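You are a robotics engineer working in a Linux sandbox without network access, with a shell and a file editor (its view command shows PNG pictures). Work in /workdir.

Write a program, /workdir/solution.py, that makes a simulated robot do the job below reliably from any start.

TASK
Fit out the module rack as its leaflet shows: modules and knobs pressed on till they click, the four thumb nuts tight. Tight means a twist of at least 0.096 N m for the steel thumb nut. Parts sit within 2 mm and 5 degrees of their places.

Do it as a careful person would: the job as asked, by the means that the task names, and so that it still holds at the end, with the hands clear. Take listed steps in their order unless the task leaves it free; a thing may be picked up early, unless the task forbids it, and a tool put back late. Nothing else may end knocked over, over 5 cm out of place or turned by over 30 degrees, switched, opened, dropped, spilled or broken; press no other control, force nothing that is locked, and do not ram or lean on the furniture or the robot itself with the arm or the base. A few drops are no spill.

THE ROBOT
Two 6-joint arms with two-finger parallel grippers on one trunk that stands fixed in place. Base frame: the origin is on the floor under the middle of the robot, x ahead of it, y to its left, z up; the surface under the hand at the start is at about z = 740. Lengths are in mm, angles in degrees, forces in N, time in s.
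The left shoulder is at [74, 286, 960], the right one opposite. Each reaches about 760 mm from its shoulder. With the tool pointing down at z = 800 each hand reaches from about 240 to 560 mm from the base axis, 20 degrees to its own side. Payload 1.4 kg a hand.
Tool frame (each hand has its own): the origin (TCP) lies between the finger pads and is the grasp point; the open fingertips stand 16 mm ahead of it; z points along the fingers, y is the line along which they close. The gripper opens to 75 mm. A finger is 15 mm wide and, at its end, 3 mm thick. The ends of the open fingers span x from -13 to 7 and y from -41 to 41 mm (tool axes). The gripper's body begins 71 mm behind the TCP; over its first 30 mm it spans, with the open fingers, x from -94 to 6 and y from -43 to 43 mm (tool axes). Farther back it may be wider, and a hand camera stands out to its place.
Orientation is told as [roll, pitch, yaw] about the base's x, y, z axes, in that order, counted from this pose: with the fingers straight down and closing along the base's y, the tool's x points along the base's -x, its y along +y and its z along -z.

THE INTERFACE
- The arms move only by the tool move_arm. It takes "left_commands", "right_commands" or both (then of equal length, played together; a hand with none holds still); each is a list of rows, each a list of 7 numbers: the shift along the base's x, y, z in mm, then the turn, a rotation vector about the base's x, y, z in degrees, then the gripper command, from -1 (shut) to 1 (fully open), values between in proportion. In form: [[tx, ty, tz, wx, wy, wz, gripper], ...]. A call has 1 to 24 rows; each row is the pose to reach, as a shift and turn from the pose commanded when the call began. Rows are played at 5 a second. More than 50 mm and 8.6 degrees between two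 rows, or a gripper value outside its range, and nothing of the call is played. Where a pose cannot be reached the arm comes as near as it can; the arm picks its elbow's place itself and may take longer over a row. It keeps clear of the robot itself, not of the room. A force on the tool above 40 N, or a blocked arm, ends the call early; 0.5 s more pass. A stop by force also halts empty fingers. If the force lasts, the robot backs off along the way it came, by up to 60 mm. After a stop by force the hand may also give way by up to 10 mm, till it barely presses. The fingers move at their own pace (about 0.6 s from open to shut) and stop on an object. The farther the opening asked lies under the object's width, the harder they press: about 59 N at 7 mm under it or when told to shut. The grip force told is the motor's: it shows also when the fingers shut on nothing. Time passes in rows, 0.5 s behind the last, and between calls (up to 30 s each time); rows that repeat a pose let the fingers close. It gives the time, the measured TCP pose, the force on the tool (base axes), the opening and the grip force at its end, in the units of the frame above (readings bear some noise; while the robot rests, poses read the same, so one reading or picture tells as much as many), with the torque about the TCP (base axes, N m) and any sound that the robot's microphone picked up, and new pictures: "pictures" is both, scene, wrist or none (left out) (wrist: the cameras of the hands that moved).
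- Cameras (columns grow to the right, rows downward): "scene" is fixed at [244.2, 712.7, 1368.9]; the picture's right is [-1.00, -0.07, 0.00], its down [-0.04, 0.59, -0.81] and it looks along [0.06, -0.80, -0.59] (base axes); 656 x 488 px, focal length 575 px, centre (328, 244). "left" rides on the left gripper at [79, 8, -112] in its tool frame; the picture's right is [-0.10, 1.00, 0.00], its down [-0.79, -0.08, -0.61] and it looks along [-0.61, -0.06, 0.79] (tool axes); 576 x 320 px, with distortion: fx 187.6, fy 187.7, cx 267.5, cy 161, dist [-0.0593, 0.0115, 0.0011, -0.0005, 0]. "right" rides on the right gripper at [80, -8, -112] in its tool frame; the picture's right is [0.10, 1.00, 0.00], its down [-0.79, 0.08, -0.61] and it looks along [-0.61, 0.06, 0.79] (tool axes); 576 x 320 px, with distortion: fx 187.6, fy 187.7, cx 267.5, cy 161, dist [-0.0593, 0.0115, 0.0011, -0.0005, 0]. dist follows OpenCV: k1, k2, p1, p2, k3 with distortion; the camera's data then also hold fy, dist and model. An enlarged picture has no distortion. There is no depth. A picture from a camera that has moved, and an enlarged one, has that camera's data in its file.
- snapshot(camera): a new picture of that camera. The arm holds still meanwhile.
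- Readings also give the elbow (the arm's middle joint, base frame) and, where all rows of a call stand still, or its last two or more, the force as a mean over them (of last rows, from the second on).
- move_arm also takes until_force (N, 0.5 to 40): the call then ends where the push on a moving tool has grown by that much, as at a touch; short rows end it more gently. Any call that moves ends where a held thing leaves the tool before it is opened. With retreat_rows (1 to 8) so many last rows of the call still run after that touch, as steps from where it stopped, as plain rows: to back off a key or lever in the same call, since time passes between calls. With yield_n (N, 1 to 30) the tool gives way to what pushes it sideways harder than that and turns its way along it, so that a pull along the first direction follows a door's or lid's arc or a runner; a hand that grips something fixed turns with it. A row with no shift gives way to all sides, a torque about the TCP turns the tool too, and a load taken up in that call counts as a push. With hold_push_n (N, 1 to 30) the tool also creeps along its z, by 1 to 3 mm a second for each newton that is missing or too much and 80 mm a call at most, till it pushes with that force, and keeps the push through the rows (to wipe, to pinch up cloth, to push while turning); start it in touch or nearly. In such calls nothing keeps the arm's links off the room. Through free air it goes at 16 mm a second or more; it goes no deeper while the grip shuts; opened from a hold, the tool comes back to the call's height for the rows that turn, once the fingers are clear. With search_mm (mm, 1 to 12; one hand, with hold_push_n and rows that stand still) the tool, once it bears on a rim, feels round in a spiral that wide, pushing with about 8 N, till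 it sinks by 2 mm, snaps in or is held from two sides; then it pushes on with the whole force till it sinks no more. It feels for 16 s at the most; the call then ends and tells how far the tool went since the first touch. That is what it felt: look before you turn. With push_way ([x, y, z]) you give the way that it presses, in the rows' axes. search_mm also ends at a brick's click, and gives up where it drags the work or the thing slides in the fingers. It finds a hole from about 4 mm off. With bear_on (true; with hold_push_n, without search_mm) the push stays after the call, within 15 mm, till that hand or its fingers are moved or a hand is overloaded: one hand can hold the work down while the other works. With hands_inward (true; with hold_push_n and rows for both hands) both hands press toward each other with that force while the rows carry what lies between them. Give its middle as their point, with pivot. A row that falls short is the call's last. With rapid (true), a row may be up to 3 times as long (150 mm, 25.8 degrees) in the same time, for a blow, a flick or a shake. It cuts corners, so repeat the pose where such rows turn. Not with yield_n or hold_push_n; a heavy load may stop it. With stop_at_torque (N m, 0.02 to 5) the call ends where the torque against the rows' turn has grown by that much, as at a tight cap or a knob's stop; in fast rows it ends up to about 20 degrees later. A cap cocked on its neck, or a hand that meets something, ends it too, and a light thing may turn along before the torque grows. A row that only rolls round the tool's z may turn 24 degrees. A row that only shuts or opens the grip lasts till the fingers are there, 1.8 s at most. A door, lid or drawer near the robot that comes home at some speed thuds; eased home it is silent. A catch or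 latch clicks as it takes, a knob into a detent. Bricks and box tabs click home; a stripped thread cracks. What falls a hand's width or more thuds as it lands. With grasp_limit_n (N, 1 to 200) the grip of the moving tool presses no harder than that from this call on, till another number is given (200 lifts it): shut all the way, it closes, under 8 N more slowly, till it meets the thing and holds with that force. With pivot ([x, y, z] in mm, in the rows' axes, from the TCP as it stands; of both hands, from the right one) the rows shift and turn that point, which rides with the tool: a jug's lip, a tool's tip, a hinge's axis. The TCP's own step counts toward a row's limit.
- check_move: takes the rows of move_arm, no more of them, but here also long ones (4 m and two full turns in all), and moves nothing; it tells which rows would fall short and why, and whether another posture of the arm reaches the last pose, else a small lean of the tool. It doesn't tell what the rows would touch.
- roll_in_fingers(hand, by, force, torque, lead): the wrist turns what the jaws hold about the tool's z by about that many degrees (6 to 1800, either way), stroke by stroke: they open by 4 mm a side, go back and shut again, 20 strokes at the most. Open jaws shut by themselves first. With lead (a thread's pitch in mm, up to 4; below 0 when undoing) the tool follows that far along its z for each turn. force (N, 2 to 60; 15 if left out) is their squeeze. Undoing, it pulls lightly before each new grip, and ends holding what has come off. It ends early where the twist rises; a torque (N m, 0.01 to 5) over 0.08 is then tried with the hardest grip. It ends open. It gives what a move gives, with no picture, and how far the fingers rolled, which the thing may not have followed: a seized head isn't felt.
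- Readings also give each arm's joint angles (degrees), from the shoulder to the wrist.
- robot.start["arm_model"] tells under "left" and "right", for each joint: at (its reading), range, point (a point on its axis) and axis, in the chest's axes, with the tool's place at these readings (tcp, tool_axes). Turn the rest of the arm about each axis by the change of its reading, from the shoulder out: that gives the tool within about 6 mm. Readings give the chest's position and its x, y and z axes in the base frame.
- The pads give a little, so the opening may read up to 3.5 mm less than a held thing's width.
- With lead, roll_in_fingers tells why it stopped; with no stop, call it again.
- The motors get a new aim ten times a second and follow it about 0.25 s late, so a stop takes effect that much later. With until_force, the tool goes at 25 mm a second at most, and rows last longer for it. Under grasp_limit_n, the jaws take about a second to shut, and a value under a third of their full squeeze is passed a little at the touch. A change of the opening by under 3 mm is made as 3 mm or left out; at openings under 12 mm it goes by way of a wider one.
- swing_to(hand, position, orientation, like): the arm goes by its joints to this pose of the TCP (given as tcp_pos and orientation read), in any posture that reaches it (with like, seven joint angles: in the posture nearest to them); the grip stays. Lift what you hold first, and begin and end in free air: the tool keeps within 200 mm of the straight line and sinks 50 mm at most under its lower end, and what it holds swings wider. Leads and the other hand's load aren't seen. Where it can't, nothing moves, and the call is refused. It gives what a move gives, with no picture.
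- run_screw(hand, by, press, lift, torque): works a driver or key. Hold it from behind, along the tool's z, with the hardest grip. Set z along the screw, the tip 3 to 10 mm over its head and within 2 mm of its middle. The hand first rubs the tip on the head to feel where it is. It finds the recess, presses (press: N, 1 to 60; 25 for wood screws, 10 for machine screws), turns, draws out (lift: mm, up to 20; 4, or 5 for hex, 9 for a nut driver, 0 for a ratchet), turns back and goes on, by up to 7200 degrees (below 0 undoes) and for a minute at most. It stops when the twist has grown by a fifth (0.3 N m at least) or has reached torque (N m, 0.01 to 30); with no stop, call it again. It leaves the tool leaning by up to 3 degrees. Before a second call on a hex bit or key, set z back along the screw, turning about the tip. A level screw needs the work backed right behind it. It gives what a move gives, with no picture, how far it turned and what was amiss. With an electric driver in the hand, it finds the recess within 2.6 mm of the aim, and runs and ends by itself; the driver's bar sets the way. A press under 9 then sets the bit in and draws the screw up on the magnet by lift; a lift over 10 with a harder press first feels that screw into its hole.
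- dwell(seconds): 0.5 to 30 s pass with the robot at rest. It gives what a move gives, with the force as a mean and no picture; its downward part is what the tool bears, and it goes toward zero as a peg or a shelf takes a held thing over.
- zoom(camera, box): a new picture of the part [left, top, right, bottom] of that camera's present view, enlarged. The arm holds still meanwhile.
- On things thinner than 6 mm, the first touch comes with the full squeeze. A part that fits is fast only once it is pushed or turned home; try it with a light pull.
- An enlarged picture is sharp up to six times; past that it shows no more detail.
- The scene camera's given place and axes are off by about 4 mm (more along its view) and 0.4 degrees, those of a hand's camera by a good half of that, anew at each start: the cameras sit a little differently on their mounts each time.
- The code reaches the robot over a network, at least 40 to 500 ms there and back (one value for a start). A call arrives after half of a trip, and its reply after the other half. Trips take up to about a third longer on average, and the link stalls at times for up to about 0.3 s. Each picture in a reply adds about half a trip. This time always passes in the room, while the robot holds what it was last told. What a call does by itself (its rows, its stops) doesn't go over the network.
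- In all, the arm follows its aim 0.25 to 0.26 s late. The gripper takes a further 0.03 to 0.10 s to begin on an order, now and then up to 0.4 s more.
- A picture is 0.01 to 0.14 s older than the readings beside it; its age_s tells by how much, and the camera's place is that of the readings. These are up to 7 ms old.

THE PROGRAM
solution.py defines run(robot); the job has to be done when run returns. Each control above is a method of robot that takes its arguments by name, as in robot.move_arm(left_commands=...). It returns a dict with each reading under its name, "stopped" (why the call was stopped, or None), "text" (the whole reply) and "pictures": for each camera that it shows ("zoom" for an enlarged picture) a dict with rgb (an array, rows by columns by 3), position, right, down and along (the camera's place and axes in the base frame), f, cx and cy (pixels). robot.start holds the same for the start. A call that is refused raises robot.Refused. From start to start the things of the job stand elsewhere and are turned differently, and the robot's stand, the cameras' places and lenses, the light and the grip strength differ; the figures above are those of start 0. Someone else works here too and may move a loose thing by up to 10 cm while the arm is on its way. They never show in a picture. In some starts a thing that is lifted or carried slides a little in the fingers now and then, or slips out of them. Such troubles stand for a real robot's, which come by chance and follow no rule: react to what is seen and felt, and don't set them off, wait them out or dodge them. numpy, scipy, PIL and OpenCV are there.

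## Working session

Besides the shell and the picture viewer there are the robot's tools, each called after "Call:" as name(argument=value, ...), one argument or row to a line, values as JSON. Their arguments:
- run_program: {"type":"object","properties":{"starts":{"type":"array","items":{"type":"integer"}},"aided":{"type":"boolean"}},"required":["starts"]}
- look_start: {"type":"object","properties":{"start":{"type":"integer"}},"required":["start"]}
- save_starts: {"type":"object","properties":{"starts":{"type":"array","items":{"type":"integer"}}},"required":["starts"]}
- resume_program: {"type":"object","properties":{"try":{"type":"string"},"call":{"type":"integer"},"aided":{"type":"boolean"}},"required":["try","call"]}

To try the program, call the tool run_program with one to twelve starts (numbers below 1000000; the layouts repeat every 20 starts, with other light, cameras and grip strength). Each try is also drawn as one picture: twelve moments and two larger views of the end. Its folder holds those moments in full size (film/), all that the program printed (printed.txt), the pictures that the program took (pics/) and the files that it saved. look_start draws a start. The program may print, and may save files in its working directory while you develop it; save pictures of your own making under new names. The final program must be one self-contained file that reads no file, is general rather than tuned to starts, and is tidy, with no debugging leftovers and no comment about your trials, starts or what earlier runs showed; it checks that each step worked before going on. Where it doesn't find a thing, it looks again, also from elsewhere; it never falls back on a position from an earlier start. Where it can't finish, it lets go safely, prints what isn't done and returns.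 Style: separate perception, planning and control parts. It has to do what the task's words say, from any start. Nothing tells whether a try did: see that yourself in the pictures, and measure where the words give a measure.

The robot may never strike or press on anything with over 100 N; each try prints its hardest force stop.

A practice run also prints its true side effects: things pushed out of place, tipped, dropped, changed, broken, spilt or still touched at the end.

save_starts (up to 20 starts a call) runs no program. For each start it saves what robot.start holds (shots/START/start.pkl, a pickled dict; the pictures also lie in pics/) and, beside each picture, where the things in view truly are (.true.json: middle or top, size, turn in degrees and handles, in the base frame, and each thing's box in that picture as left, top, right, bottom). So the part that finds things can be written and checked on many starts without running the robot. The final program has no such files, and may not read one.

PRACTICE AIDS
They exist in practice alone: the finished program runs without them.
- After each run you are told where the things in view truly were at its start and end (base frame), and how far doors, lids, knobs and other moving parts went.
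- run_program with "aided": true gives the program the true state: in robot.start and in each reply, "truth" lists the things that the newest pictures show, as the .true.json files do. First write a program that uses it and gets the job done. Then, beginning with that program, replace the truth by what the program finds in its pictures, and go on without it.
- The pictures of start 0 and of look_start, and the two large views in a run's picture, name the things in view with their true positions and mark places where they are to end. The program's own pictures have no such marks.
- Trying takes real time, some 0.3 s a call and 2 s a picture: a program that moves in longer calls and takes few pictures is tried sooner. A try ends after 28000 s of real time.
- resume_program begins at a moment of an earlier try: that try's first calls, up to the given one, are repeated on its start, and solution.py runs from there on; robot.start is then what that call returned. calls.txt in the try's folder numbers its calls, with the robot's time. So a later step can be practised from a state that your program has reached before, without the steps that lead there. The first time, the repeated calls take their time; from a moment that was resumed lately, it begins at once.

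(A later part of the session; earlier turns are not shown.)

```bash
cd /workdir; cat src/p6_plan.py; cat src/p5_terrain.py
```

```text
# ======================================================================================================
# Planning: grasps and transfers
# ======================================================================================================

# Where a part belongs: on which thing, its pose there, and how far above that pose the two first meet.
Seat = namedtuple("Seat", "base local entry")
# A way to pinch a thing, in its frame: the line of closing is y of axes; the fingertips stay short of the faces.
Pinch = namedtuple("Pinch", "centre axes width cost faces")
# held is the thing's pose in the tool frame; centre is the point of the thing that lies between the pads.
Grasp = namedtuple("Grasp", "cost hand tool held centre width opening")
Rest = namedtuple("Rest", "turn settled cost")
# A grasp, and the pose to which it brings the thing: its seat if final, else a place on the board.
Move = namedtuple("Move", "cost grasp target final")

STEEPEST = np.cos(56 * DEG)         # the fingers never point farther from straight down
ROOM_COST = np.array([np.inf, 6.0, 3.0, 1.2, 0.3, 0.0])         # for no room, and for each margin of the terrain
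ROUGH = 11                                                      # a rough check takes one in so many points
RELEASE = {True: 9.0, False: 18.0}                              # how far the fingers open at a seat, and elsewhere
STROKE_OPENING = 2 * RADIUS["nut"] + 12


def seat_of(world, thing, colour):
    if thing.kind == "module":
        return Seat(world.rack, pose((0, SLOT_Y[colour], SEAT_Z)), 52.0)
    if thing.kind == "nut":
        return Seat(world.rack, pose((HOLE_X, SLOT_Y[colour], SEAT_Z + PANEL_Z)), STUD_TOP - SEAT_Z - PANEL_Z)
    return Seat(world.modules[colour], pose((SHAFT_X[thing.kind], 0, KNOB_Z)), SHAFT_TOP - KNOB_Z)


def pinches(thing):
    if thing.kind == "module":
        handle = np.array([HANDLE_X, 0, PANEL_Z + 10])
        return [*(Pinch(handle, rots(2, k * np.pi / 2), (25.8, 7.8)[k % 2], 2.0 * (k % 2), [(-EZ, 8.7)]) for k in range(4)),
                *(Pinch(np.array([29, y, PANEL_Z / 2]), rots(0, k * np.pi / 2), PANEL_Z, 2 + abs(y) / 8, [])
                  for k in (-1, 1) for y in (-17, -8, 8, 17))]
    radius, height = RADIUS[thing.kind], HEIGHT[thing.kind]
    middle, off = (8.2, 2.5) if thing.kind == "nut" else (height / 2, 4.2)
    return [*(Pinch(z * EZ, np.eye(3), 2 * radius, cost, [(-EZ, z), (EZ, height - z), (EX, radius), (-EX, radius)])
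              for z, cost in ((middle, 0.0), (middle - off, 2.0), (middle + off, 2.0))),
            *(Pinch(height / 2 * EZ, rots(0, k * np.pi / 2), height, 3.0, []) for k in (-1, 1))]


def rests(thing):
    """The ways to set a thing down: its turn as the fingers open, the turn to which it settles, and the cost."""
    if thing.kind == "module":
        return [Rest(R, R, 0.0) for R in rots(0, np.array([0, 1, -1]) * LYING_MODULE)]
    leaning = [(0, 0), (180, 180)] + [(k * a, k * b) for k in (-1, 1) for a, b in ((20, 0), (90, 90), (104, 90))]
    return [Rest(rots(1, a * DEG), rots(1, b * DEG), 1.0 * (a != b)) for a, b in leaning]


def pinched_turns(thing, T, pinch, step):
    """How a thing may be turned once the pads have squared it up, and by how much they turn it."""
    if not thing.round:
        return T[None, :3, :3], np.zeros(1)
    across = unit(np.cross(EZ, T[:3, 2]) + 1e-3 * np.cross(T[:3, 2], EX))
    level = np.c_[np.cross(across, T[:3, 2]), across, T[:3, 2]]
    spins = np.arange(0, 360, step) if pinch.faces else [0]
    spin, askew = (a.ravel() * DEG for a in np.meshgrid(spins, np.arange(-30, 31, step)))
    return level @ rots(2, spin) @ rots(0, askew), np.abs(askew)


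def grasp_choices(thing, T, pinch, spare, floor, step=15):
    """Tool poses that pinch a thing which rests at T, its poses in the tool, the costs, and a number for each way to hold it."""
    turns, askew = pinched_turns(thing, T, pinch, step)
    grips = pinch.axes @ tool_axes(0.0, np.arange(0, 360, step / 2) * DEG)
    axes = turns[:, None] @ grips
    i, j = np.nonzero((axes[..., 2, 2] < -STEEPEST) & (np.abs(axes[..., 2, 1]) < 0.62) & (askew[:, None] * 11 < spare - 5))
    axes, grips, centre = axes[i, j], grips[j], carry(T, pinch.centre)
    overshoot = np.full(len(axes), 11.0)           # how far the fingertips reach past the centre
    for normal, distance in [(-axes[:, 2], centre[2] - floor + 0.5), *((n @ grips, d) for n, d in pinch.faces)]:
        free = distance - 1.2 - np.abs(normal[:, :2]) @ [FINGERTIP_HALF, pinch.width / 2 + 2.5]
        overshoot = np.where(normal[:, 2] > STEEPEST, np.minimum(overshoot, free / np.maximum(normal[:, 2], 0.1)), overshoot)
    pads = np.c_[np.full(len(axes), GRIP_POINT[0]), 0 * overshoot, FINGERTIP_Z - overshoot]
    tools = poses_of(centre - np.einsum("nij,nj->ni", axes, pads), axes)
    held = poses_of(pads - pinch.centre @ grips, grips.transpose(0, 2, 1))
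    costs = pinch.cost + (askew[i] / (12 * DEG)) ** 2 + 16 * axes[:, 2, 1] ** 2 + 0.6 * np.maximum(4 - overshoot, 0) ** 1.5
    return tools, held, np.where(overshoot > 0, costs, np.inf), j


def effort(world, hand, tools, lift):
    """What it costs an arm to come down on each of some tool poses: a stretched arm is a shaky one."""
    q, above = (world.errors[hand].rough_joints(shifted(tools, height * EZ)) for height in (0, lift))
    room = np.minimum(joint_room(q), joint_room(above)) / DEG
    cost = (np.maximum(12 - room, 0) / 6) ** 2 + (np.maximum(-q[..., 2] / DEG - 10, 0) / 25) ** 2
    return np.where(room > 2, cost, np.inf)


def leaning(tools, scale):
    """What it costs to tilt the hand away from the tilt at which its camera sees best."""
    return ((np.arcsin(-tools[..., 2, 0]) / DEG - 8) / scale) ** 2


def crowded(costs, world, terrain, hand, tools, opening, stride=1):
    """Adds to the costs of some tool poses what it costs the hand to come near other things or the robot's stand."""
    mount, possible = world.mount(hand), np.isfinite(costs)
    room = terrain.room(tools[possible], hand_points(mount, opening)[::stride])
    bulk = carry_all(tools[possible], np.vstack([BODY_POINTS[::9], carry(mount, CAMERA_POINTS[::3])])[::min(stride, 4)])
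    from_stand = np.maximum(bulk[..., 0] - STAND_FRONT, bulk[..., 2] - STAND_TOP).min(1)
    costs = costs.copy()
    costs[possible] += ROOM_COST[np.searchsorted((0, *Terrain.MARGINS), room)] + (np.maximum(32 - from_stand, 0) / 10) ** 2
    return costs


def upright(T):
    return T[2, 2] > np.cos(8 * DEG)


def leaders(costs, groups, count):
    """The numbers of the few cheapest entries of each group."""
    order = np.lexsort((costs, groups))
    rank = np.arange(len(order)) - np.searchsorted(groups[order], groups[order])
    return order[(rank < count) & np.isfinite(costs[order])]


class Planner:
    """Plans how one part gets to its seat, by way of places on the board where one grasp will not do."""

    MOVE_COST = 5.0

    def __init__(self, world, thing, seat, hand, but=(), keep_clear=()):
        self.world, self.thing, self.seat, self.hand = world, thing, seat, hand
        self.terrain, self.rests = terrain_of(world, [thing, *but]), rests(thing)
        self.ground = terrain_of(world, [thing, *but], keep_clear) if keep_clear else self.terrain
        self.rng = np.random.default_rng(len(thing.misses))
        aloft = [] if thing.round else [pose((400, 0, 1000), rest.turn) for rest in self.rests]
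        self.own = [(T, Terrain([(thing.shape, T)])) for T in aloft]
        self.grasps, self.free_places, self.onward = (functools.lru_cache(None)(method) for method in
                                                      (self.grasps, self.free_places, self.onward))

    def suited(self, grasps, turn):
        """Those grasps in which the thing can be taken up or set down when it is turned so."""
        ups = [grasp.held[:3, :3] @ turn[2] for grasp in grasps]
        grasps = [grasp for grasp, up in zip(grasps, ups) if up[2] < -STEEPEST and abs(up[1]) < 0.1]
        for aloft, own in self.own:
            if aloft[2, :3] @ turn[2] > 0.9:
                grasps = [grasp for grasp in grasps if own.room(aloft @ inverse(grasp.held)[None],
                                                                hand_points(self.world.mounts[self.hand], grasp.opening))]
        return grasps

    def grasps(self, hand):
        """For each way to hold the thing, the hand's best grasp on it where it lies."""
        found = self.search_grasps(hand, 15)
        if self.thing.round and (not found or found[0].cost > 6):
            found = self.search_grasps(hand, 7.5)
        return found if self.thing.round else self.suited(found, self.world.pose(self.thing)[:3, :3])

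    def search_grasps(self, hand, step):
        world, thing, found = self.world, self.thing, []
        floors = np.unique(world.floor(world.middle(thing) + level_shifts(20, 20)))
        for pinch, spare, floor in itertools.product(pinches(thing), (16, 9), floors):
            tools, held, costs, ways = grasp_choices(thing, world.pose(thing), pinch, spare, floor, step)
            costs = costs + effort(world, hand, tools, 26) + leaning(tools, 35) + 1.5 * (spare < 10) + 0.7 * (hand != self.hand)
            for axes in thing.misses:
                costs += 5 * np.exp(2 * ((tools[:, :3, :3] * axes).sum((1, 2)) - 3))
            opening = pinch.width + spare
            landed = shifted(tools, np.abs(tools[:, 2, 1:2]) * spare / 2 * EZ)      # a low fingertip may touch the floor
            best = leaders(costs, ways, 8 if found and found[0].cost < 1.5 else len(costs))
            best = best[leaders(crowded(costs[best], world, self.terrain, hand, landed[best], opening, ROUGH), ways[best], 90 / step)]
            costs = crowded(costs[best], world, self.terrain, hand, landed[best], opening)
            found += [Grasp(costs[k], hand, tools[best[k]], held[best[k]], pinch.centre, pinch.width, opening)
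                      for k in leaders(costs, ways[best], 1)]
            found.sort(key=lambda grasp: grasp.cost)
        return found

    def plain_grasps(self, hand, turn):
        """Some grasps on the thing wherever it rests on the board, turned so."""
        T, found = resting(self.thing.shape, turn, np.zeros(3), 0.0), []
        for pinch in pinches(self.thing)[:1 if self.thing.round else None]:
            tools, _, costs, _ = grasp_choices(self.thing, T, pinch, 16, 0.0)
            found += [Grasp(cost, hand, tool, inverse(tool) @ T, pinch.centre, pinch.width, pinch.width + 16)
                      for cost, tool in zip(costs, tools) if cost < pinch.cost + 1.0]
        return self.suited([found[k] for k in self.rng.permutation(len(found))[:90]], turn)

    def free_places(self, k):
        """Random poses on the board in which the thing may be set down in its k-th way, and their costs."""
        world, shape, terrain = self.world, self.thing.shape, self.ground
        T = resting(shape, self.rests[k].turn, np.zeros(3), 0.0)
        outline = np.unique(np.round(carry(T, shape.skin)[:, :2] / 5), axis=0) * 5
        footprint = np.c_[outline, np.full(len(outline), 2.0)]
        spots = carry(world.pose(world.board), self.rng.uniform(-1, 1, (1000 if self.thing.round else 12000, 3)) * [*BOARD_HALF, 0])
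        frames = poses_of(spots, rots(2, self.rng.uniform(0, 2 * np.pi, len(spots))))
        support = footprint * [[2.2, 2.2, 1], [0.6, 0.8, 1]][not self.thing.round]
        frames = frames[(world.floor(carry_all(frames, support[::ROUGH // 2])) == BOARD_Z).all(1)]
        frames = frames[terrain.room(frames, footprint[::ROUGH]) >= 7]
        frames = frames[terrain.room(frames, footprint) >= 7][:250]
        tight = sum(terrain.room(frames, footprint + spare * unit(footprint * [1, 1, 0])) < 10 for spare in (0, 10, 22))
        far = np.linalg.norm(frames[:, :2, 3] - world.pose(world.rack)[:2, 3], axis=1)
        return frames @ T, self.rests[k].cost + 0.8 * tight + far / 300

    def goals(self, stops):
        """Where the next move may lead with so many stops to make: turn, poses, and the cost from there on."""
        if stops == 0:
            spins = np.arange(0, 360, 15) * DEG if self.thing.round else np.zeros(1)
            yield np.eye(3), self.world.pose(self.seat.base) @ self.seat.local @ poses_of(0.0, rots(2, spins)), 0 * spins
        for k, rest in enumerate(self.rests) if stops else ():
            if upright(rest.settled) == (stops == 1) and rest.settled[2, 2] > -0.5:
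                targets, costs = self.free_places(k)
                yield rest.turn, targets, costs + self.MOVE_COST + self.onward(k, stops - 1)

    def onward(self, k, stops):
        """The cost of the way to the seat, with so many more stops, from each free place of the k-th kind."""
        rest, targets = self.rests[k], self.free_places(k)[0]
        starts = targets @ inverse(resting(self.thing.shape, rest.turn, np.zeros(3), 0.0))
        starts = starts @ resting(self.thing.shape, rest.settled, np.zeros(3), 0.0)
        best = np.full(len(starts), np.inf)
        for hand in HANDS:
            plain = self.plain_grasps(hand, rest.settled)
            for turn, targets, costs in self.goals(stops):
                grasps = self.suited(plain, turn)
                if grasps and len(targets) and len(starts):
                    ahead = self.holding(grasps, targets, costs[:, None], stops == 0, ROUGH).min(0)
                    ahead += [grasp.cost for grasp in grasps]
                    best = np.minimum(best, self.holding(grasps, starts, ahead, False, ROUGH).min(1))
        return best

    def holding(self, grasps, targets, costs, final, stride=1):
        """Adds to some costs what it takes to hold the thing at each target (rows) in each grasp (columns)."""
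        world, hand = self.world, grasps[0].hand
        tools = targets[:, None] @ np.linalg.inv([grasp.held for grasp in grasps])
        costs = costs + leaning(tools, 15 if final else 35) + effort(world, hand, tools, self.seat.entry + 14 if final else 26)
        if final and self.thing.kind == "nut":
            turned = targets[:, None] @ pose(R=rots(2, -75 * DEG)) @ np.linalg.inv(targets[:, None]) @ tools
            costs += np.minimum(effort(world, hand, turned, 0), 4)
        widths = np.array([grasp.width for grasp in grasps])
        for width in np.unique(widths):
            same = widths == width
            costs[:, same] = crowded(costs[:, same], world, self.terrain, hand, tools[:, same], width + RELEASE[final], stride)
        return costs

    def best_move(self, choices, goals, final):
        """The cheapest move to any of the goals, with a grasp out of one of the lists."""
        moves, start = [], self.world.pose(self.thing)[:3, 3]
        for turn, targets, costs in goals:
            for grasps in filter(None, (self.suited(grasps, turn)[:40] for grasps in choices)):
                costs_ = (costs + np.linalg.norm(targets[:, :3, 3] - start, axis=1) / 250)[:, None] + [g.cost for g in grasps]
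                rough = self.holding(grasps, targets, costs_, final, ROUGH)
                for g, grasp in enumerate(grasps):
                    best = np.argsort(rough[:, g])[:6]
                    exact = self.holding([grasp], targets[best], costs_[best, g:g + 1], final)[:, 0]
                    moves += [Move(cost, grasp, targets[t], final) for cost, t in zip(exact, best) if np.isfinite(cost)]
        return min(moves, key=lambda move: move.cost, default=None)

    def next_move(self):
        """The first move of the best way to the seat; its cost is that of the whole way."""
        choices, best = [self.grasps(hand) for hand in HANDS], None
        for stops in range(0 if upright(self.world.pose(self.thing)) else 1, 4) if any(choices) else ():
            if best is None or best.cost > (stops + 1.5) * self.MOVE_COST + 3 * stops:
                move = self.best_move(choices, self.goals(stops), stops == 0)
                best = move if move and (best is None or move.cost < best.cost) else best
        return best

    def aside(self, grasps=None):
        """The best move to any free place, with one of the given grasps or of all."""
        goals = ((rest.turn, *self.free_places(k), 4 * (1 - rest.settled[2, 2])) for k, rest in enumerate(self.rests))
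        return self.best_move([grasps] if grasps else [self.grasps(hand) for hand in HANDS],
                              ((turn, targets, costs + lying) for turn, targets, costs, lying in goals), False)


def plan_clearing(world, thing, seat, hand):
    """A loose neighbour that keeps a thing from its way to the seat."""
    def gap(other):
        return np.linalg.norm(carry(world.pose(other), other.shape.skin[::5]) - world.middle(thing), axis=1).min()

    neighbours = sorted((other for other in world.parts if other.loose and other is not thing and gap(other) < 150), key=gap)
    for count in range(1, min(len(neighbours), 4) + 1):
        if Planner(world, thing, seat, hand, but=neighbours[:count]).next_move():
            return neighbours[count - 1]
    return None


def tools_round(hand, point, pads, tilt):
    """Tool poses that put a point of the tool on a point of the room, turning clockwise from one to the next."""
    radial = np.arctan2(*(point - arm_base(hand))[1::-1])
    axes = tool_axes(radial + np.arange(105, -106, -15) * DEG, tilt)
    return poses_of(point - axes @ pads, axes)


def plan_strokes(world, nut, seat):
    """The hand, and its tool poses round a seated nut in the sense of tightening, that give the longest easy stroke."""
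    terrain, point, options = terrain_of(world, [nut]), carry(world.pose(seat.base) @ seat.local, 9.5 * EZ), []
    for hand, tilt in itertools.product(HANDS, np.arange(8, 48, 6) * DEG):
        tools = tools_round(hand, point, GRIP_POINT, tilt)
        costs = crowded(effort(world, hand, tools, 22) + leaning(tools, 25), world, terrain, hand, tools, STROKE_OPENING)
        for first, last in itertools.combinations(range(len(tools)), 2):
            options.append((last - first - 1.5 * costs[first:last + 1].max(), hand, tools[first:last + 1]))
    worth, hand, tools = max(options, key=lambda option: option[0])
    return (hand, tools) if np.isfinite(worth) else None


def plan_push(world, thing, point):
    """The hand, and the tool pose in which its shut fingertips stand on a point of a thing."""
    terrain, options = terrain_of(world, [thing]), []
    for hand, tilt in itertools.product(HANDS, np.arange(0, 54, 6) * DEG):
        tools = tools_round(hand, point, FINGERTIP_Z * EZ, tilt)
        costs = crowded(effort(world, hand, tools, 15) + leaning(tools, 15), world, terrain, hand, tools, 0.0)
        options.append((costs.min(), hand, tools[costs.argmin()]))
    cost, hand, tool = min(options, key=lambda option: option[0])
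    return (hand, tool) if np.isfinite(cost) else None


# ======================================================================================================
# Planning: free room, ways and viewpoints
# ======================================================================================================

STAND_FRONT, STAND_TOP = 163.0, 858.0


def stand_shape():
    """The robot's platform and the feet of its arms, in the base frame."""
    shape = Shape().box((0, STAND_FRONT), (-436, 436), (TABLE_Z, STAND_TOP), "dark")
    for hand in HANDS:
        shape.cylinder(*arm_base(hand)[:2], 62, (TABLE_Z, 1020), "dark")
    return shape.done()


def bench_shape():
    """Room left to the other things on the bench, in the frame of the site: leaflets, shirts, walls and boxes."""
    shape = Shape().block((150, 450, -700, 300, -10), (310, 450, -700, 300, 270), "any")
    shape.box((-245, 160), (-700, -355), (-10, 32), "any").box((-240, -100), (357, 700), (-10, 42), "any")
    shape.box((-600, 450), (-850, -650), (-10, 900), "any").box((350, 600), (-700, 800), (-10, 900), "any")
    return shape.box((-100, 70), (372, 700), (-10, 57), "any").box((70, 450), (355, 700), (-10, 68), "any").done(200)


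STAND, BENCH = stand_shape(), bench_shape()
FINGER_POINTS = np.vstack([finger_blocks(Shape(), 0, [1], slice(3, 6)).done().surface(4.0),
                           finger_blocks(Shape(), 0, [1], slice(0, 4)).done().surface(7.0)])
BODY_POINTS = np.vstack([Shape().box((-98, 10), (-47, 47), (-95, -67), "dark").done().surface(12.0),
                         Shape().cylinder(-44, 0, 34, (-200, -100), "dark").done().surface(25.0),
                         Shape().box((-10, 70), (-10, 14), (-130, -112), "dark").done().surface(12.0)])
CAMERA_POINTS = Shape().box((-14, 14), (-14, 14), (-25, 3), "dark").done().surface(9.0)


def hand_points(mount, opening):
    """Points on the outside of a hand, in its tool frame; the body and the camera are given some reserve."""
    finger = FINGER_POINTS + opening / 2 * EY
    return np.vstack([finger, finger * [1, -1, 1], BODY_POINTS, carry(mount, CAMERA_POINTS)])


class Terrain:
    """A map of heights. What lies above it can be reached from straight overhead."""

    CELL, CORNER, CELLS = 2.0, np.array([0.0, -700.0]), np.array([500, 700])
    MARGINS = (1.0, 2.5, 4.5, 7.0, 10.0)
    reliefs = {}            # for each shape: the pose at which it was last mapped, the cells, and its heights there

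    def __init__(self, solids):
        self.height = np.full(self.CELLS, TABLE_Z, np.float32)
        for shape, T in solids:
            cells, heights = self.relief(shape, T)
            self.height[cells] = np.maximum(self.height[cells], heights)
        self.grown = []
        for margin in self.MARGINS:
            offsets = np.arange(-5, 6) * self.CELL
            disc = np.hypot(offsets, offsets[:, None]) <= margin + self.CELL / 2
            self.grown.append(cv2.dilate(self.height, disc.astype(np.uint8)))

    def relief(self, shape, T):
        outline, known = carry(T, shape.skin), self.reliefs.get(shape)
        if known is None or np.abs(carry(known[0], shape.skin) - outline).max() > 0.2 + shape.radius / 250:
            low, high = self.cells(outline.min(0) - self.CELL), self.cells(outline.max(0) + self.CELL)
            cells, sky = np.s_[low[0]:high[0] + 1, low[1]:high[1] + 1], carry(T, shape.middle) + 1e6 * EZ
            ground = self.CORNER + (np.mgrid[cells].reshape(2, -1).T + 0.5) * self.CELL
            rays = unit(np.c_[ground, np.full(len(ground), BOARD_Z)] - sky)
            heights = [sky[2] + some[:, 2] * shape.hits(carry(inverse(T), sky), some @ T[:3, :3])[0]
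                       for some in np.array_split(rays, 1 + len(rays) // 5000)]
            known = self.reliefs[shape] = T, cells, np.concatenate(heights).reshape(self.height[cells].shape)
        return known[1:]

    def cells(self, points):
        index = np.clip(((points[..., :2] - self.CORNER) / self.CELL).astype(int), 0, self.CELLS - 1)
        return index[..., 0], index[..., 1]

    def at(self, points):
        return self.height[self.cells(points)]

    def room(self, poses, points):
        """For each pose of a body given by points: the widest margin that it keeps sideways, 0 if it collides."""
        room = np.zeros(len(poses))
        for first in range(0, len(poses), 400):
            placed = carry_all(poses[first:first + 400], points)
            (i, j), z = self.cells(placed), placed[..., 2]
            body, point = np.nonzero(self.grown[-1][i, j] >= z)
            i, j, z, kept = i[body, point], j[body, point], z[body, point], room[first:first + 400]
            kept[:] = self.MARGINS[-1]
            for narrower, grown in reversed(list(zip((0, *self.MARGINS), self.grown))):
                kept[body[grown[i, j] >= z]] = narrower
        return room

    def lift_needed(self, poses, points):
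        """How far each pose lies too low for travel, which passes over any loose thing, known or not."""
        placed = carry_all(poses, points)
        return (np.maximum(self.grown[-1][self.cells(placed)], BOARD_Z + 70) + 15 - placed[..., 2]).max(1)

    def sight(self, eyes, targets):
        """How well each target is seen from its eye, from 0 to 1: near, steep and unhidden is best."""
        rays = eyes - targets
        range_, slant = np.linalg.norm(rays, axis=1), rays / np.maximum(rays[:, 2:], 1.0)
        worth = np.clip(rays[:, 2] / range_ / 0.6, 0, 1) ** 2 / (1 + (range_ / 330) ** 4)
        for rise in (14, 24, 36, 48, 58, 68, 85, 97):
            points = targets + rise * slant
            worth *= self.at(points) < points[:, 2]
        return worth

    def shown(self, picture, targets):
        """How well a picture shows each target."""
        pixels, depth = picture.project(targets)
        beside_hand = cast(picture.eye, unit(targets - picture.eye), [picture.hand])[1] < 0
        return self.sight(picture.eye, targets) * (picture.holds(pixels, 10) & (depth > 0) & beside_hand)


def terrain_of(world, but=(), extra=()):
    held = [thing for thing in world.things if thing.parent in HANDS]
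    solids = [(STAND, np.eye(4)), *world.solids([*but, *held]), *extra]
    return Terrain(solids + ([(BENCH, world.site)] if world.rack.found else []))


HIGH_POSTURE = np.array([0, 0, 76]) * DEG
PARKED = np.array([20, -25, 15, 84, 0, 0]) * DEG


def joint_steps(hand, waypoints, pace=1.0):
    """Cuts a way through joint space into steps that each fit in one row."""
    path = []
    for a, b in zip(waypoints, waypoints[1:]):
        twists = np.array([jacobian(hand, a + share * (b - a)) @ (b - a) for share in (0, 0.5, 1)])
        count = max(np.linalg.norm(twists[:, :3], axis=1).max() / 32,
                    np.linalg.norm(twists[:, 3:], axis=1).max() / (6 * DEG))
        path += list(np.linspace(a, b, int(np.ceil(count / pace)) + 1)[1:])
    return path


def plan_way(errors, terrain, start, goal, points):
    """Readings that lead from start to goal, raising the hand on the way as far as it has to."""
    ways = []
    for share in (0, 0.15, 0.3, 0.5, 0.75, 1):
        a, b = start.copy(), goal.copy()
        for q in (a, b):
            q[1:4] += share * (HIGH_POSTURE - q[1:4])
        path = joint_steps(errors.hand, [start, a, b, goal])
        knots = np.array([start, *path])
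        samples = np.vstack([knots, (knots[1:] + knots[:-1]) / 2])
        tools = np.array([errors.tool(q, 0.0) for q in samples])
        low, ends = terrain.lift_needed(tools, points), [0, len(path)]
        away = np.linalg.norm(tools[:, None, :2, 3] - tools[ends, :2, 3], axis=2)
        ways.append((np.maximum(low - np.maximum(low[ends] + 2 - 0.4 * away, 0).max(1), 0).sum(), path))
        if ways[-1][0] == 0:
            break
    return min(ways, key=lambda way: way[0])[1]


LOOKING_WIDTH = 24.0                                           # the opening at which the fingers hide least
SURVEY_WINDOW = np.array([[-0.74, -0.84], [0.74, -0.03]])      # what a survey picture covers, in tangents of angles
CLOSE_WINDOW = np.array([[-0.9, -0.7], [0.9, -0.15]])          # where a thing may lie for a close look
WIDE_WINDOW = np.array([[-1.1, -0.78], [1.1, 0.15]])           # where the rack may lie in a whole picture


class Viewpoints:
    """A random choice of poses that a hand can take, with its camera in a box."""

    def __init__(self, world, terrain, hand, low, high, count, rng):
        eyes, mount = rng.uniform(low, high, (count, 3)), world.mount(hand)
        heading = np.arctan2(*(eyes - arm_base(hand))[:, 1::-1].T)
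        axes = tool_axes(heading + rng.uniform(-105, 105, count) * DEG, rng.uniform(-35, 35, count) * DEG)
        poses = poses_of(eyes - axes @ mount[:3, 3], axes)
        poses = poses[joint_room(world.errors[hand].rough_joints(poses)) > 3 * DEG]
        self.poses = poses[terrain.lift_needed(poses, hand_points(mount, 40)[::7]) < -5]
        self.joints = world.errors[hand].rough_joints(self.poses)
        self.nearness = np.exp(-np.abs(self.joints - world.joints[hand]).max(1) / 8)
        self.hand, self.terrain, self.cameras = hand, terrain, self.poses @ mount
        self.eyes = self.cameras[:, :3, 3]

    def worth(self, targets, window):
        """How well each pose (rows) shows each target (columns) within a window of its picture."""
        local = (targets - self.eyes[:, None]) @ self.cameras[:, :3, :3]
        flat = local[..., :2] / np.maximum(local[..., 2:], 1.0)
        i, j = np.nonzero(((flat > window[0]) & (flat < window[1])).all(-1))
        worth = np.zeros(flat.shape[:2])
        worth[i, j] = self.terrain.sight(self.eyes[i], targets[j])
        return worth
```

```bash
cd /workdir; grep -n "PRINT\|FIT " runs/023_start63/trace.txt | cut -c1-200; awk -F'[][]' '$2>=945 && $2<=995' runs/023_start63/trace.txt | grep -v verdict | cut -c1-210
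```

```text
278:[124] FIT module red True 255.70 cpu 9.76
310:[152] FIT module blue True 295.10 cpu 2.07
322:[163] PRINT Setback: the fingers did not close on the yellow module as planned.
354:[192] FIT module yellow True 360.30 cpu 3.42
427:[265] FIT module green True 493.10 cpu 8.96
560:[396] FIT nut red True 773.60 cpu 7.23
694:[531] FIT nut blue True 1080.00 cpu 9.21
783:[619] FIT nut yellow True 1275.70 cpu 7.56
904:[675] PRINT Setback: the left arm stopped: stopped in row 9 (left hand): the arm was blocked; the commanded pose is now the measured one.
1168:[767] PRINT Setback: the thumb nut cannot be told from other things.
1489:[912] FIT nut green True 1917.60 cpu 104.16
1545:[945] FIT large red True 1976.90 cpu 2.90
1601:[976] FIT large blue True 2024.50 cpu 3.86
1628:[993] PRINT Setback: the left hand does not see the rack.
1653:[1009] PRINT Setback: the left hand does not see the rack.
1678:[1025] PRINT Setback: the left hand does not see the rack.
1703:[1041] PRINT Setback: the left hand does not see the rack.
1728:[1057] PRINT Setback: the left hand does not see the rack.
1753:[1073] PRINT Setback: the left hand does not see the rack.
[945]     see l f738 cam [ 0.2  0.4 -0.  -0.1 -0.  -0. ] R0.53 rm0.76 bm0.78 ym0.73 tn0.70 tn0.48 rlk0.70 ylk0.60
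[945]    height 0.08
[945] FIT large red True 1976.90 cpu 2.90
[946]     ! {'stops so far': 1}
[947]     see l f699 cam [ 0.2  0.1  0.1  0.  -0.1 -0.2] B0.86 rsk0.55 ysk0.48
[947]  examined blue large knob [-176.1  199.6    8.9] a0 0.87
[947]  PLAN blue large knob final cost 1.0 left w21/37 yaw-72 tilt8 roll0 -> [-26.  21.  67.] a0 yaw-2 tilt8 roll0 cpu 0
[948]     ! {'stops so far': 1}
[949]     see l f542 cam [ 0.3 -0.4 -0.9  0.1 -0.1  0.1] B0.84 blk0.81 rsk0.85 ysk0.81
[950]     ! {'stops so far': 1}
[950]    go [-2.1  1.3 -0.2  0.2  0.3  0.5]
[951]     see l f737 cam [-0.2 -0.3 -0.1 -0.   0.1  0.1] B0.85 blk0.78 ysk0.66
[952]     ! {'stops so far': 1}
[952]    go [-2.   1.1 -1.   0.1  0.4  0.2]
[953]     ! {'stops so far': 1}
[953]    dip [-0.3 -0.3 -1.3  0.1  0.3 -0.5] F[1.4 3.4 3.3] Mz -0.04 op 37.6
[954]     ! {'stops so far': 1}
[954]    fingers F[-0.6  0.9  2.1] Mz 0.0 op 20.7 moved [ 0.5 -0.2 -0.3]
[955]     see l f740 cam [-0.1  0.4  0.4 -0.   0.   0.1] B0.86 blk0.74 ysk0.52 held [-0.5  0.  -0.1  0.3 -1.  -0. ]
[956]     ! {'stops so far': 1}
[957]     see l f740 cam [-0.3 -0.3 -1.1  0.  -0.1  0.2] R0.79 B0.84 blk0.71 rsk0.81 ysk0.77 held [ 0.   0.1  0.1 -0.1  0.1  0. ]
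[957]  PICKED blue large knob [-0.2  0.1 -1.7  0.2 -1.1 -0. ] 1995.10
[958]     ! {'stops so far': 1}
[959]     see l f357 cam [-0.6  0.4  0.1  0.  -0.1  0. ] R0.69 B0.84 rm0.70 bm0.66 ym0.76 gm0.73 tn0.77 tn0.64 tn0.73 tn0.75 rlk0.71 blk0.65 ylk0.82 held [ 0.   0.   0.  -0.1  0.1  0. ]
[960]     ! {'stops so far': 1}
[960]    go [-0.2  0.1 -0.9  0.1 -0.1  0. ]
[961]     see l f739 cam [ 0.2 -0.2  0.   0.   0.   0. ] R0.11 rm0.81 bm0.84 ym0.72 gm0.64 tn0.78 tn0.37 rlk0.64 blk0.69 held [ 0.   0.  -0.  -0.2  0.   0. ]
[962]     ! {'stops so far': 1}
[962]    go [-0.6 -0.4 -0.2  0.  -0.1  0. ]
[963]     see l f740 cam [-0.1 -0.1 -0.3  0.   0.   0. ] R0.01 rm0.80 bm0.82 ym0.72 gm0.70 tn0.76 tn0.48 rlk0.63 blk0.67 held [ 0. -0.  0. -0. -0.  0.]
[964]     ! {'stops so far': 1}
[964]    dip [-0.9 -0.9 -0.2  0.1 -0.1 -0.1] gap [-0.8  2.7 11.5] F[ 1.4 -1.2  4.3] Mz 0.04 op 20.7
[964]    felt 0.11
[965]     ! {'stops so far': 1}
[965]    go [-1.4  2.1 -0.6  0.2  0.5  0.4]
[966]     see l f740 cam [ 0.   0.6  0.5  0.  -0.   0.1] R0.02 rm0.81 bm0.85 ym0.72 gm0.70 tn0.75 tn0.49 tn0.54 rlk0.62 blk0.69 held [-0.1  0.   0.1 -0.  -0.1  0. ]
[967]     ! {'stops so far': 1}
[967]    dip [ 0.7 -1.   0.5 -0.3 -0.4 -0.1] gap [ 0.8 -1.1 11.9] F[3.  0.2 6.3] Mz 0.01 op 20.7
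[968]     ! {'stops so far': 1}
[968]    dip [ 0.8 -1.2  0.1 -0.3 -0.4 -0.3] gap [ 0.5 -0.7 11.7] F[ 3.  -0.1  4.8] Mz -0.01 op 20.7
[969]     ! {'stops so far': 1}
[969]    dip [ 1.2 -1.3 -0.3 -0.2 -0.5 -0.1] gap [ 0.8 -0.5 11.5] F[ 2.2 -1.7  5.4] Mz -0.02 op 20.7
[970]     ! {'stops so far': 1}
[970]    dip [ 0.4 -1.1 -4.9 -0.1 -0.3 -0. ] gap [-0.3  0.2  6.8] F[ 0.4 -0.3  1.4] Mz 0.02 op 20.7
[971]     ! {'stops so far': 1}
[971]    press 3.00 [-0.4  0.3 -0.9  0.1  0.1 -0. ] gap [-0.4  0.3  2.1] F[-2.   0.8  2.8] Mz -0.01 op 20.7
[972]     ! {'heard': 'snap', 'stops so far': 1}
[972]    press 9 [-0.1  0.7  0.8  0.2 -0.2 -0. ] gap [-0.1  0.7  0.8] F[-1.2  1.   9.4] Mz 0.02 op 20.7
[973]     ! {'stops so far': 1}
[973]    press 0 [-0.3  0.4  0.9  0.1 -0.1 -0. ] gap [-0.2  0.5  0.9] F[-2.8  3.  -1.9] Mz -0.02 op 20.7
[974]     ! {'stops so far': 1}
[974]    fingers F[ 0.  -0.1  0. ] Mz 0.0 op 29.7 moved [-0.1 -0.3  0. ]
[974]  MOUNTED blue large knob True 2022.80
[975]     ! {'stops so far': 1}
[975]    go [-1.   0.3 -0.1  0.   0.1 -0.1]
[976]     see l f738 cam [ 0.2  0.1  0.  -0.1  0.1  0. ] R0.13 rm0.81 bm0.80 ym0.71 gm0.62 tn0.73 tn0.57 tn0.66 rlk0.63 blk0.63
[976]    height -0.09
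[976] FIT large blue True 2024.50 cpu 3.86
[977]     ! {'stops so far': 1}
[978]   find_rack True 0.40 [428.5  64.4 737. ] cpu 0.22
[978]   find_rack False 0.60 [436.3 259.7 754.5] cpu 1.30
[978]     see l f188 cam [1.3 1.4 6.5 1.7 0.2 0.6] R0.34 B0.65 ym0.05 gm0.08 tn0.14 glk0.69 bsk0.68
[979]     see l f344 cam [ 2.1 -1.2  0.7  0.2  0.3 -0.1] R0.28 B0.36 bm0.00 ym0.02 gm0.07 tn0.07
[980]     ! {'stops so far': 1}
[981]   find_rack True 0.21 [441.1 257.9 758.5] cpu 0.23
[981]   find_rack False 0.48 [437.1  85.7 731.7] cpu 1.29
[982]     ! {'stops so far': 1}
[983]   find_rack True 0.21 [446.9 243.6 740.8] cpu 0.22
[983]   find_rack False 0.33 [435.1  77.4 754.1] cpu 0.87
[984]     ! {'stops so far': 1}
[985]   find_rack True 0.27 [441.1 266.7 743.6] cpu 0.23
[985]   find_rack False 0.40 [434.6  81.5 750.9] cpu 0.64
[986]     ! {'stops so far': 1}
[987]   find_rack True 0.26 [451.3 254.8 753.3] cpu 0.22
[987]   find_rack False 0.45 [433.4  88.1 736.9] cpu 0.68
[988]     ! {'stops so far': 1}
[989]   find_rack True 0.18 [442.4 259.9 736.6] cpu 0.22
[989]   find_rack False 0.41 [429.3  87.3 742.2] cpu 0.71
[990]     ! {'stops so far': 1}
[991]   find_rack True 0.19 [440.9 263.  744.8] cpu 0.20
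[991]   find_rack False 0.31 [433.4  78.7 757.5] cpu 0.84
[992]     ! {'stops so far': 1}
[993]   find_rack True 0.18 [437.7 252.4 751.1] cpu 0.23
[993]   find_rack False 0.36 [436.3  75.  748.6] cpu 0.90
[993] PRINT Setback: the left hand does not see the rack.
[994]     ! {'stops so far': 1}
[995]   find_rack True 0.18 [439.7 243.  741.2] cpu 0.23
[995]   find_rack False 0.32 [435.4  78.9 756.7] cpu 1.13
```

```bash
cd /workdir; cat src/p1_shape.py
```

```text
# ======================================================================================================
# Shapes of the things
# ======================================================================================================

MATERIALS = ("any", "red", "blue", "yellow", "green", "brown", "wood", "grey", "dark", "steel")
MATERIAL = {name: k for k, name in enumerate(MATERIALS)}


class Shape:
    """A union of six-sided blocks and upright cylinders, with the edges by which it is found in a picture."""

    def __init__(self):
        self.planes, self.block_material, self.corners = [], [], []
        self.cylinders, self.cylinder_material = [], []
        self.lines, self.rings, self.flanks = [], [], []

    def block(self, bottom, top, material, edges="all", fillet=0.0):
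        """A block between two rectangles, each given as (x0, x1, y0, y1, z)."""
        v = np.array([[r[i], r[j], r[4]] for r in (bottom, top) for i, j in ((0, 2), (1, 2), (1, 3), (0, 3))], float)
        faces = [(3, 2, 1, 0), (4, 5, 6, 7)] + [(i, (i + 1) % 4, (i + 1) % 4 + 4, i + 4) for i in range(4)]
        normals = unit(np.array([np.cross(v[f[2]] - v[f[0]], v[f[3]] - v[f[1]]) for f in faces]))
        self.planes.append(np.c_[normals, [n @ v[f[0]] for n, f in zip(normals, faces)]])
        self.block_material.append(MATERIAL[material])
        self.corners.append(v)
        wanted = {"all": range(6), "none": [], "top": [1], "front": [5]}[edges]
        for a, b in itertools.combinations(range(6), 2):
            shared = sorted(set(faces[a]) & set(faces[b]))
            if len(shared) == 2 and (a in wanted or b in wanted):
                self.lines.append(np.r_[v[shared[0]], v[shared[1]], normals[a], normals[b], fillet])
        return self

    def box(self, x, y, z, material, edges="all", fillet=0.0):
        x, y = sorted(x), sorted(y)
        return self.block((*x, *y, z[0]), (*x, *y, z[1]), material, edges, fillet)

    def cylinder(self, x, y, radius, z, material, edges=("top", "flank", "bottom")):
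        self.cylinders.append((x, y, radius, z[0], z[1]))
        self.cylinder_material.append(MATERIAL[material])
        self.rings += [(x, y, radius, height) for name, height in zip(("bottom", "top"), z) if name in edges]
        if "flank" in edges:
            self.flanks.append((x, y, radius, z[0], z[1]))
        return self

    def done(self, spacing=6.0):
        self.planes = np.array(self.planes).reshape(-1, 6, 4)
        self.cylinders = np.array(self.cylinders, float).reshape(-1, 5)
        self.lines = np.array(self.lines).reshape(-1, 13)
        self.materials = np.array(self.block_material + self.cylinder_material)
        self.skin = self.surface(spacing)
        self.low, self.high = self.skin.min(0), self.skin.max(0)
        self.middle = (self.low + self.high) / 2
        self.radius = np.linalg.norm(self.skin - self.middle, axis=1).max() + 0.5
        return self

    def surface(self, spacing):
        """Points on the faces of all the solids."""
        def steps(length):
            return np.linspace(0, 1, 1 + int(np.ceil(length / spacing + 1e-9)))

        points = []
        for v in self.corners:
            v = v[[0, 1, 3, 2, 4, 5, 7, 6]].reshape(2, 2, 2, 3)
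            grid = np.stack(np.meshgrid(*(steps(np.linalg.norm(np.diff(v, axis=k), axis=3).max()) for k in range(3))), -1)
            grid = grid[(grid % 1 == 0).any(-1)]
            points.append(np.einsum("in,jn,kn,ijkc->nc", *(np.array([1 - u, u]) for u in grid.T), v))
        for x, y, radius, z0, z1 in self.cylinders:
            rings = [(radius, z) for z in z0 + (z1 - z0) * steps(z1 - z0)]
            for r, z in rings + [(r, z) for r in radius * steps(radius)[:-1] for z in (z0, z1)]:
                angles = 2 * np.pi * steps(4 * np.pi * r)[1:]
                points.append(np.c_[x + r * np.cos(angles), y + r * np.sin(angles), z + 0 * angles])
        return np.vstack(points)

    def hits(self, origin, rays):
        """For unit rays from one point: the distance to the first hit, and that solid's number."""
        with np.errstate(divide="ignore", invalid="ignore"):
            rate = (rays @ self.planes[:, :, :3].reshape(-1, 3).T).reshape(len(rays), len(self.planes), 6)
            t = (self.planes[:, :, 3] - self.planes[:, :, :3] @ origin) / rate
            enter, leave = np.where(rate < 0, t, -np.inf).max(2), np.where(rate >= 0, t, np.inf).min(2)
            x, y, radius, z0, z1 = self.cylinders.T
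            a = rays[:, :1] ** 2 + rays[:, 1:2] ** 2
            b = rays[:, :1] * (origin[0] - x) + rays[:, 1:2] * (origin[1] - y)
            root = np.sqrt(b * b - a * ((origin[0] - x) ** 2 + (origin[1] - y) ** 2 - radius ** 2))
            t0, t1 = (z0 - origin[2]) / rays[:, 2:], (z1 - origin[2]) / rays[:, 2:]
            enter = np.hstack([enter, np.maximum((-b - root) / a, np.minimum(t0, t1))])
            leave = np.hstack([leave, np.minimum((-b + root) / a, np.maximum(t0, t1))])
            enter = np.where((enter <= leave) & (enter > 0), enter, np.inf)
        return enter.min(1), enter.argmin(1)

    def edge_points(self, eye, spacing):
        """Points on the edges that face the eye, their tangents, and the step from a sharp edge to its fillet."""
        points, tangents, steps = [np.zeros((0, 3))], [np.zeros((0, 3))], [np.zeros((0, 3))]
        for line in self.lines:
            a, b, n1, n2, fillet = line[:3], line[3:6], line[6:9], line[9:12], line[12]
            facing, length = (int(n1 @ (eye - a) > 0) + int(n2 @ (eye - a) > 0)), np.linalg.norm(b - a)
            count = int(length / spacing)
            if facing == 0 or count == 0 or (facing == 2 and fillet > 0):
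                continue
            p = a + np.outer((np.arange(count) + 0.5) / count, b - a)
            outward = unit(np.cross(b - a, eye - a))
            outward *= np.sign(outward @ (n1 + n2))
            points.append(p)
            tangents.append(np.tile((b - a) / length, (count, 1)))
            steps.append(np.tile(fillet * (outward - n1 - n2), (count, 1)))
        for x, y, radius, z in self.rings:
            angles = np.linspace(0, 2 * np.pi, max(8, int(9 * radius / spacing)), endpoint=False)
            outward = np.c_[np.cos(angles), np.sin(angles), 0 * angles]
            points.append([x, y, z] + radius * outward)
            tangents.append(outward @ skew(EZ).T)
            steps.append(0 * outward)
        for x, y, radius, z0, z1 in self.flanks:
            count = max(1, int(1.4 * (z1 - z0) / spacing))
            heights = z0 + (z1 - z0) * (np.arange(count) + 0.5) / count
            toward = np.arctan2(eye[1] - y, eye[0] - x)
            half = np.arccos(min(1.0, radius / np.hypot(eye[0] - x, eye[1] - y)))
            for a in (toward - half, toward + half):
                points.append([x + radius * np.cos(a), y + radius * np.sin(a), 0] + np.outer(heights, EZ))
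                tangents.append(np.tile(EZ, (count, 1)))
                steps.append(np.zeros((count, 3)))
        return np.vstack(points), np.vstack(tangents), np.vstack(steps)


TABLE_Z, BOARD_Z = 740.0, 750.0
COLOURS = ("red", "blue", "yellow", "green")
SLOT_Y = dict(zip(COLOURS, (63.0, 21.0, -21.0, -63.0)))
SEAT_Z, STUD_TOP = 12.7, 74.0                                      # in the rack, above the board
PANEL_Z, SHAFT_TOP, HOLE_X, HANDLE_X = 53.0, 66.5, -60.0, 7.0      # in a module, from the middle of its underside
KNOB_Z, SHAFT_X = 54.8, {"large": -26.0, "small": 46.0}
RADIUS = {"large": 10.6, "small": 7.75, "nut": 9.15}
HEIGHT = {"large": 17.3, "small": 17.3, "nut": 12.8}
BOARD_HALF = np.array([164.4, 319.3])
# Cross-sections of a finger from its root to its tip: x0, x1, y0, y1 (outward from the pad) and z.
FINGER = np.array([[-90, 5.2, 4.35, 26.8, -65], [-54, 5.3, 2.3, 21.8, -45], [-34, 5.4, 0.5, 12.9, -25],
                   [-21.4, 5.3, -0.25, 6.7, -8], [-13.5, 5.4, -0.3, 5, 4], [-6, 5.7, 0.2, 2.5, 15]])
FINGERTIP_Z, FINGERTIP_HALF, GRIP_POINT = 16.0, 6.2, np.array([-1.0, 0.0, 11.0])       # in the tool frame


def module_shape(colour):
    shape = Shape().box((-67.8, 67.8), (-20.1, 20.1), (50.1, PANEL_Z), colour)
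    shape.box((-49.75, 49.75), (-18.6, 18.6), (6.1, 50.1), colour)
    for k in (-1, 1):
        shape.block((*sorted((21 * k, 48 * k)), -16.8, 16.8, 0), (*sorted((19 * k, 49.75 * k)), -18.6, 18.6, 6.1), colour)
    shape.box((HANDLE_X - 3.9, HANDLE_X + 3.9), (-12.9, 12.9), (PANEL_Z, 72.9), "steel", fillet=1.5)
    print_z = (PANEL_Z - 0.1, PANEL_Z + 0.03)
    shape.cylinder(HOLE_X, 0, 3.35, print_z, "any", ["top"])
    for x, dial in ((SHAFT_X["large"], 15.45), (SHAFT_X["small"], 13.45)):
        shape.cylinder(x, 0, dial, print_z, "dark", ["top"])
        shape.cylinder(x, 0, 4.6, (PANEL_Z, KNOB_Z), "steel", ["top"])
        shape.cylinder(x, 0, 3.0, (KNOB_Z, 65.3), "steel", ["top", "flank"])
    return shape.done()


def rack_shape():
    shape = Shape().box((-50.9, 50.9), (-84, 84), (0, 10), "grey", "none")
    for k in (-1, 1):
        shape.box((-70.9, 70.9), (84 * k, 98 * k), (4.8, 65.4), "brown", fillet=2)
        shape.box((50.9 * k, 68.8 * k), (-84, 84), (0, 62), "grey")
    for y in (-42, 0, 42):
        shape.box((-50.9, 50.9), (y - 1.5, y + 1.5), (0, 58), "grey", "top")
    for colour, y in SLOT_Y.items():
        shape.cylinder(HOLE_X, y, 2.2, (62, STUD_TOP), "steel", ["top", "flank"])
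        shape.box((-69.2, -68.8), (y - 16.1, y + 16.1), (44, 58), colour, "front")
        shape.box((-18, 18), (y - 11.8, y + 11.8), (10, 16.8), "green", "top")
    return shape.done()


def knob_shape(size, colour):
    radius, height = RADIUS[size], HEIGHT[size]
    shape = Shape().cylinder(0, 0, radius, (0, height - 1.25), colour)
    shape.cylinder(0, 0, radius - 1.25, (height - 1.25, height - 0.1), colour, [])
    shape.cylinder(0, 0, 0.615 * radius, (height - 0.1, height), "steel", ["top"])
    return shape.cylinder(0, 0, 3.2, (-0.03, 0), "dark", ["bottom"]).done()


def nut_shape():
    shape = Shape().cylinder(0, 0, RADIUS["nut"], (3.6, HEIGHT["nut"]), "steel")
    shape.cylinder(0, 0, 6.6, (0, 3.6), "steel", ["flank", "bottom"])
    return shape.cylinder(0, 0, 2.5, (-0.03, HEIGHT["nut"] + 0.03), "any", ["top", "bottom"]).done()


def board_shape():
    x, y = np.outer(BOARD_HALF, [-1, 1])
    shape = Shape().box(x, y, (-0.1, 0), "grey", "top").box(x, y, (-10, -0.1), "any", "none")
    return shape.box((-200, 220), (-345, 345), (-40, -10), "wood", "none").done()


def finger_blocks(shape, opening, sides=(-1, 1), sections=slice(None)):
    for k in sides:
        cuts = [(x0, x1, *sorted((k * (opening / 2 + y0), k * (opening / 2 + y1))), z)
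                for x0, x1, y0, y1, z in FINGER[sections]]
        for root, tip in zip(cuts, cuts[1:]):
            shape.block(root, tip, "dark", "all" if root[4] > -30 else "none", fillet=1e-3)
    return shape


def hand_shape(opening):
    """The gripper as its own camera sees it."""
    return finger_blocks(Shape(), opening).box((-94, 12), (-46, 46), (-101, -66), "dark", "none").done()
```

```bash
cd /workdir; awk -F'[][]' '$2>=620 && $2<=700' runs/023_start63/trace.txt | grep -v "verdict\|stops so far" | cut -c1-190
```

```text
[622]     see l f678 cam [0. 0. 0. 0. 0. 0.] B0.06
[622]  examined thumb nut REFUTED [-201.5  -70.6    6.4]
[624]     see l f350 cam [-0.1 -0.2 -0.1  0.   0.  -0. ] B0.54 rsk0.83 bsk0.76
[626]     see l f350 cam [-0.7  0.2 -0.2  0.  -0.   0.2] R0.77 B0.12 rlk0.84 bsk0.77
[628]     see l f350 cam [-0.1 -0.7 -0.1  0.1 -0.  -0.1] B0.84 blk0.83 ylk0.60 ysk0.75 gsk0.85
[628] SEARCHED 1 1296.70 cpu 2.17
[630]     see l f702 cam [ 0.3 -0.1 -0.1 -0.   0.1 -0.1] B0.74
[633]     see l f688 cam [0. 0. 0. 0. 0. 0.] B0.05
[633]  examined thumb nut REFUTED [-214.   336.3   -0.6]
[635]     see l f350 cam [ 0.3  0.2 -0.5 -0.  -0.2 -0. ] B0.86 blk0.76
[635] SEARCHED 1 1311.20 cpu 1.91
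[638]     see l f678 cam [-0.  -0.1 -0.1 -0.   0.  -0. ] 
[640]     see l f693 cam [ 0.  0. -0.  0.  0.  0.] B0.87
[642]     see l f687 cam [-0.  -0.4 -0.1 -0.1  0.  -0. ] B0.84
[642]  examined thumb nut REFUTED [-90.8 364.7  -1. ]
[644]     see l f350 cam [ 0.2  0.2 -1.4  0.1  0.1 -0.2] B0.83 gsk0.81
[644] SEARCHED 1 1330.50 cpu 2.16
[646]     see l f714 cam [ 0. -0. -0. -0. -0.  0.] 
[648]     see l f690 cam [0. 0. 0. 0. 0. 0.] 
[650]     see l f696 cam [-0.1 -0.1 -0.1 -0.  -0.   0.1] B0.85
[652]     see l f677 cam [ 0.1 -0.6 -0.3 -0.1 -0.   0. ] B0.83
[652]  examined thumb nut REFUTED [-30.8 383.8  -1.2]
[654]     see l f350 cam [-0.6 -0.3 -0.1 -0.   0.1 -0.2] B0.84 gsk0.74
[654] SEARCHED 1 1350.00 cpu 2.17
[656]     see l f684 cam [-0.  0.  0.  0.  0. -0.] B0.80
[658]     see l f699 cam [-0.1 -0.1 -0.  -0.   0.  -0.1] B0.83
[658]  examined thumb nut REFUTED [-108.4  363.7   -1. ]
[660]     see l f350 cam [ 0.  -0.3 -0.9  0.1  0.  -0.3] B0.79 gsk0.78
[660] SEARCHED 1 1360.90 cpu 2.31
[662]     see l f696 cam [ 0.  -0.1 -0.  -0.  -0.   0. ] B0.78
[664]     see l f702 cam [-0.1 -0.2 -0.1 -0.   0.  -0.1] B0.85
[666]     see l f669 cam [-0.3 -0.4  0.2 -0.1 -0.  -0.1] 
[666]  examined thumb nut REFUTED [-103.3  360.9   -0.9]
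[668]     see l f350 cam [-0.8  0.1 -0.3  0.   0.2  0. ] B0.84 gsk0.76
[668] SEARCHED 1 1375.80 cpu 2.02
[670]     see l f703 cam [ 0.1  0.1  0.1  0.  -0.1  0.1] B0.84
[672]     see l f696 cam [ 0.  -0.2 -0.1 -0.  -0.   0. ] B0.85
[674]     see l f651 cam [-0.  0.  0.  0.  0. -0.] 
[674]  examined thumb nut REFUTED [ -9.8 381.3  -1.3]
[675] PRINT Setback: the left arm stopped: stopped in row 9 (left hand): the arm was blocked; the commanded pose is now the measured one.
[678]     see l f350 cam [-0.3 -1.  -0.1  0.1  0.1 -0.1] B0.83 gsk0.35
[678] SEARCHED 1 1395.60 cpu 2.74
[680]     see l f685 cam [-1.6 -1.1 -0.2  0.2  0.1  0.2] B0.84 gsk0.72
[683]     see l f693 cam [ 0.  -1.4 -0.5 -0.  -0.3 -0.1] B0.84 gsk0.81
[683]  examined thumb nut REFUTED [ 91.3 316.5  -1.5]
[685]     see l f350 cam [-1.8 -0.7 -0.2 -0.   0.3  0. ] B0.83 ylk0.46 gsk0.44
[685] SEARCHED 1 1414.20 cpu 2.18
[687]     see l f671 cam [ 0.2 -0.   0.1 -0.  -0.   0. ] 
[689]     see l f705 cam [ 0.4  0.   0.2  0.  -0.1 -0. ] B0.85
[689]  examined thumb nut REFUTED [139.3 251.4  -1.8]
[691]     see l f350 cam [ 0.7  0.2 -0.2 -0.1  0.   0. ] R0.69 B0.84 rm0.79 tn0.70 ylk0.79 gsk0.76
[693]     see l f350 cam [-1.4 -0.5 -0.   0.   0.1  0. ] B0.83 gsk0.55
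[693] SEARCHED 1 1428.80 cpu 2.58
[695]     see l f731 cam [-0.1 -0.2 -0.1 -0.   0.  -0.1] B0.77
[697]     see l f705 cam [-0.  -0.6  0.1 -0.1 -0.  -0. ] B0.84
[699]     see l f729 cam [ 0.1 -0.2 -0.1 -0.  -0.1  0.1] B0.75
[699]  examined thumb nut REFUTED [ 38.8 379.9  -1.4]
```

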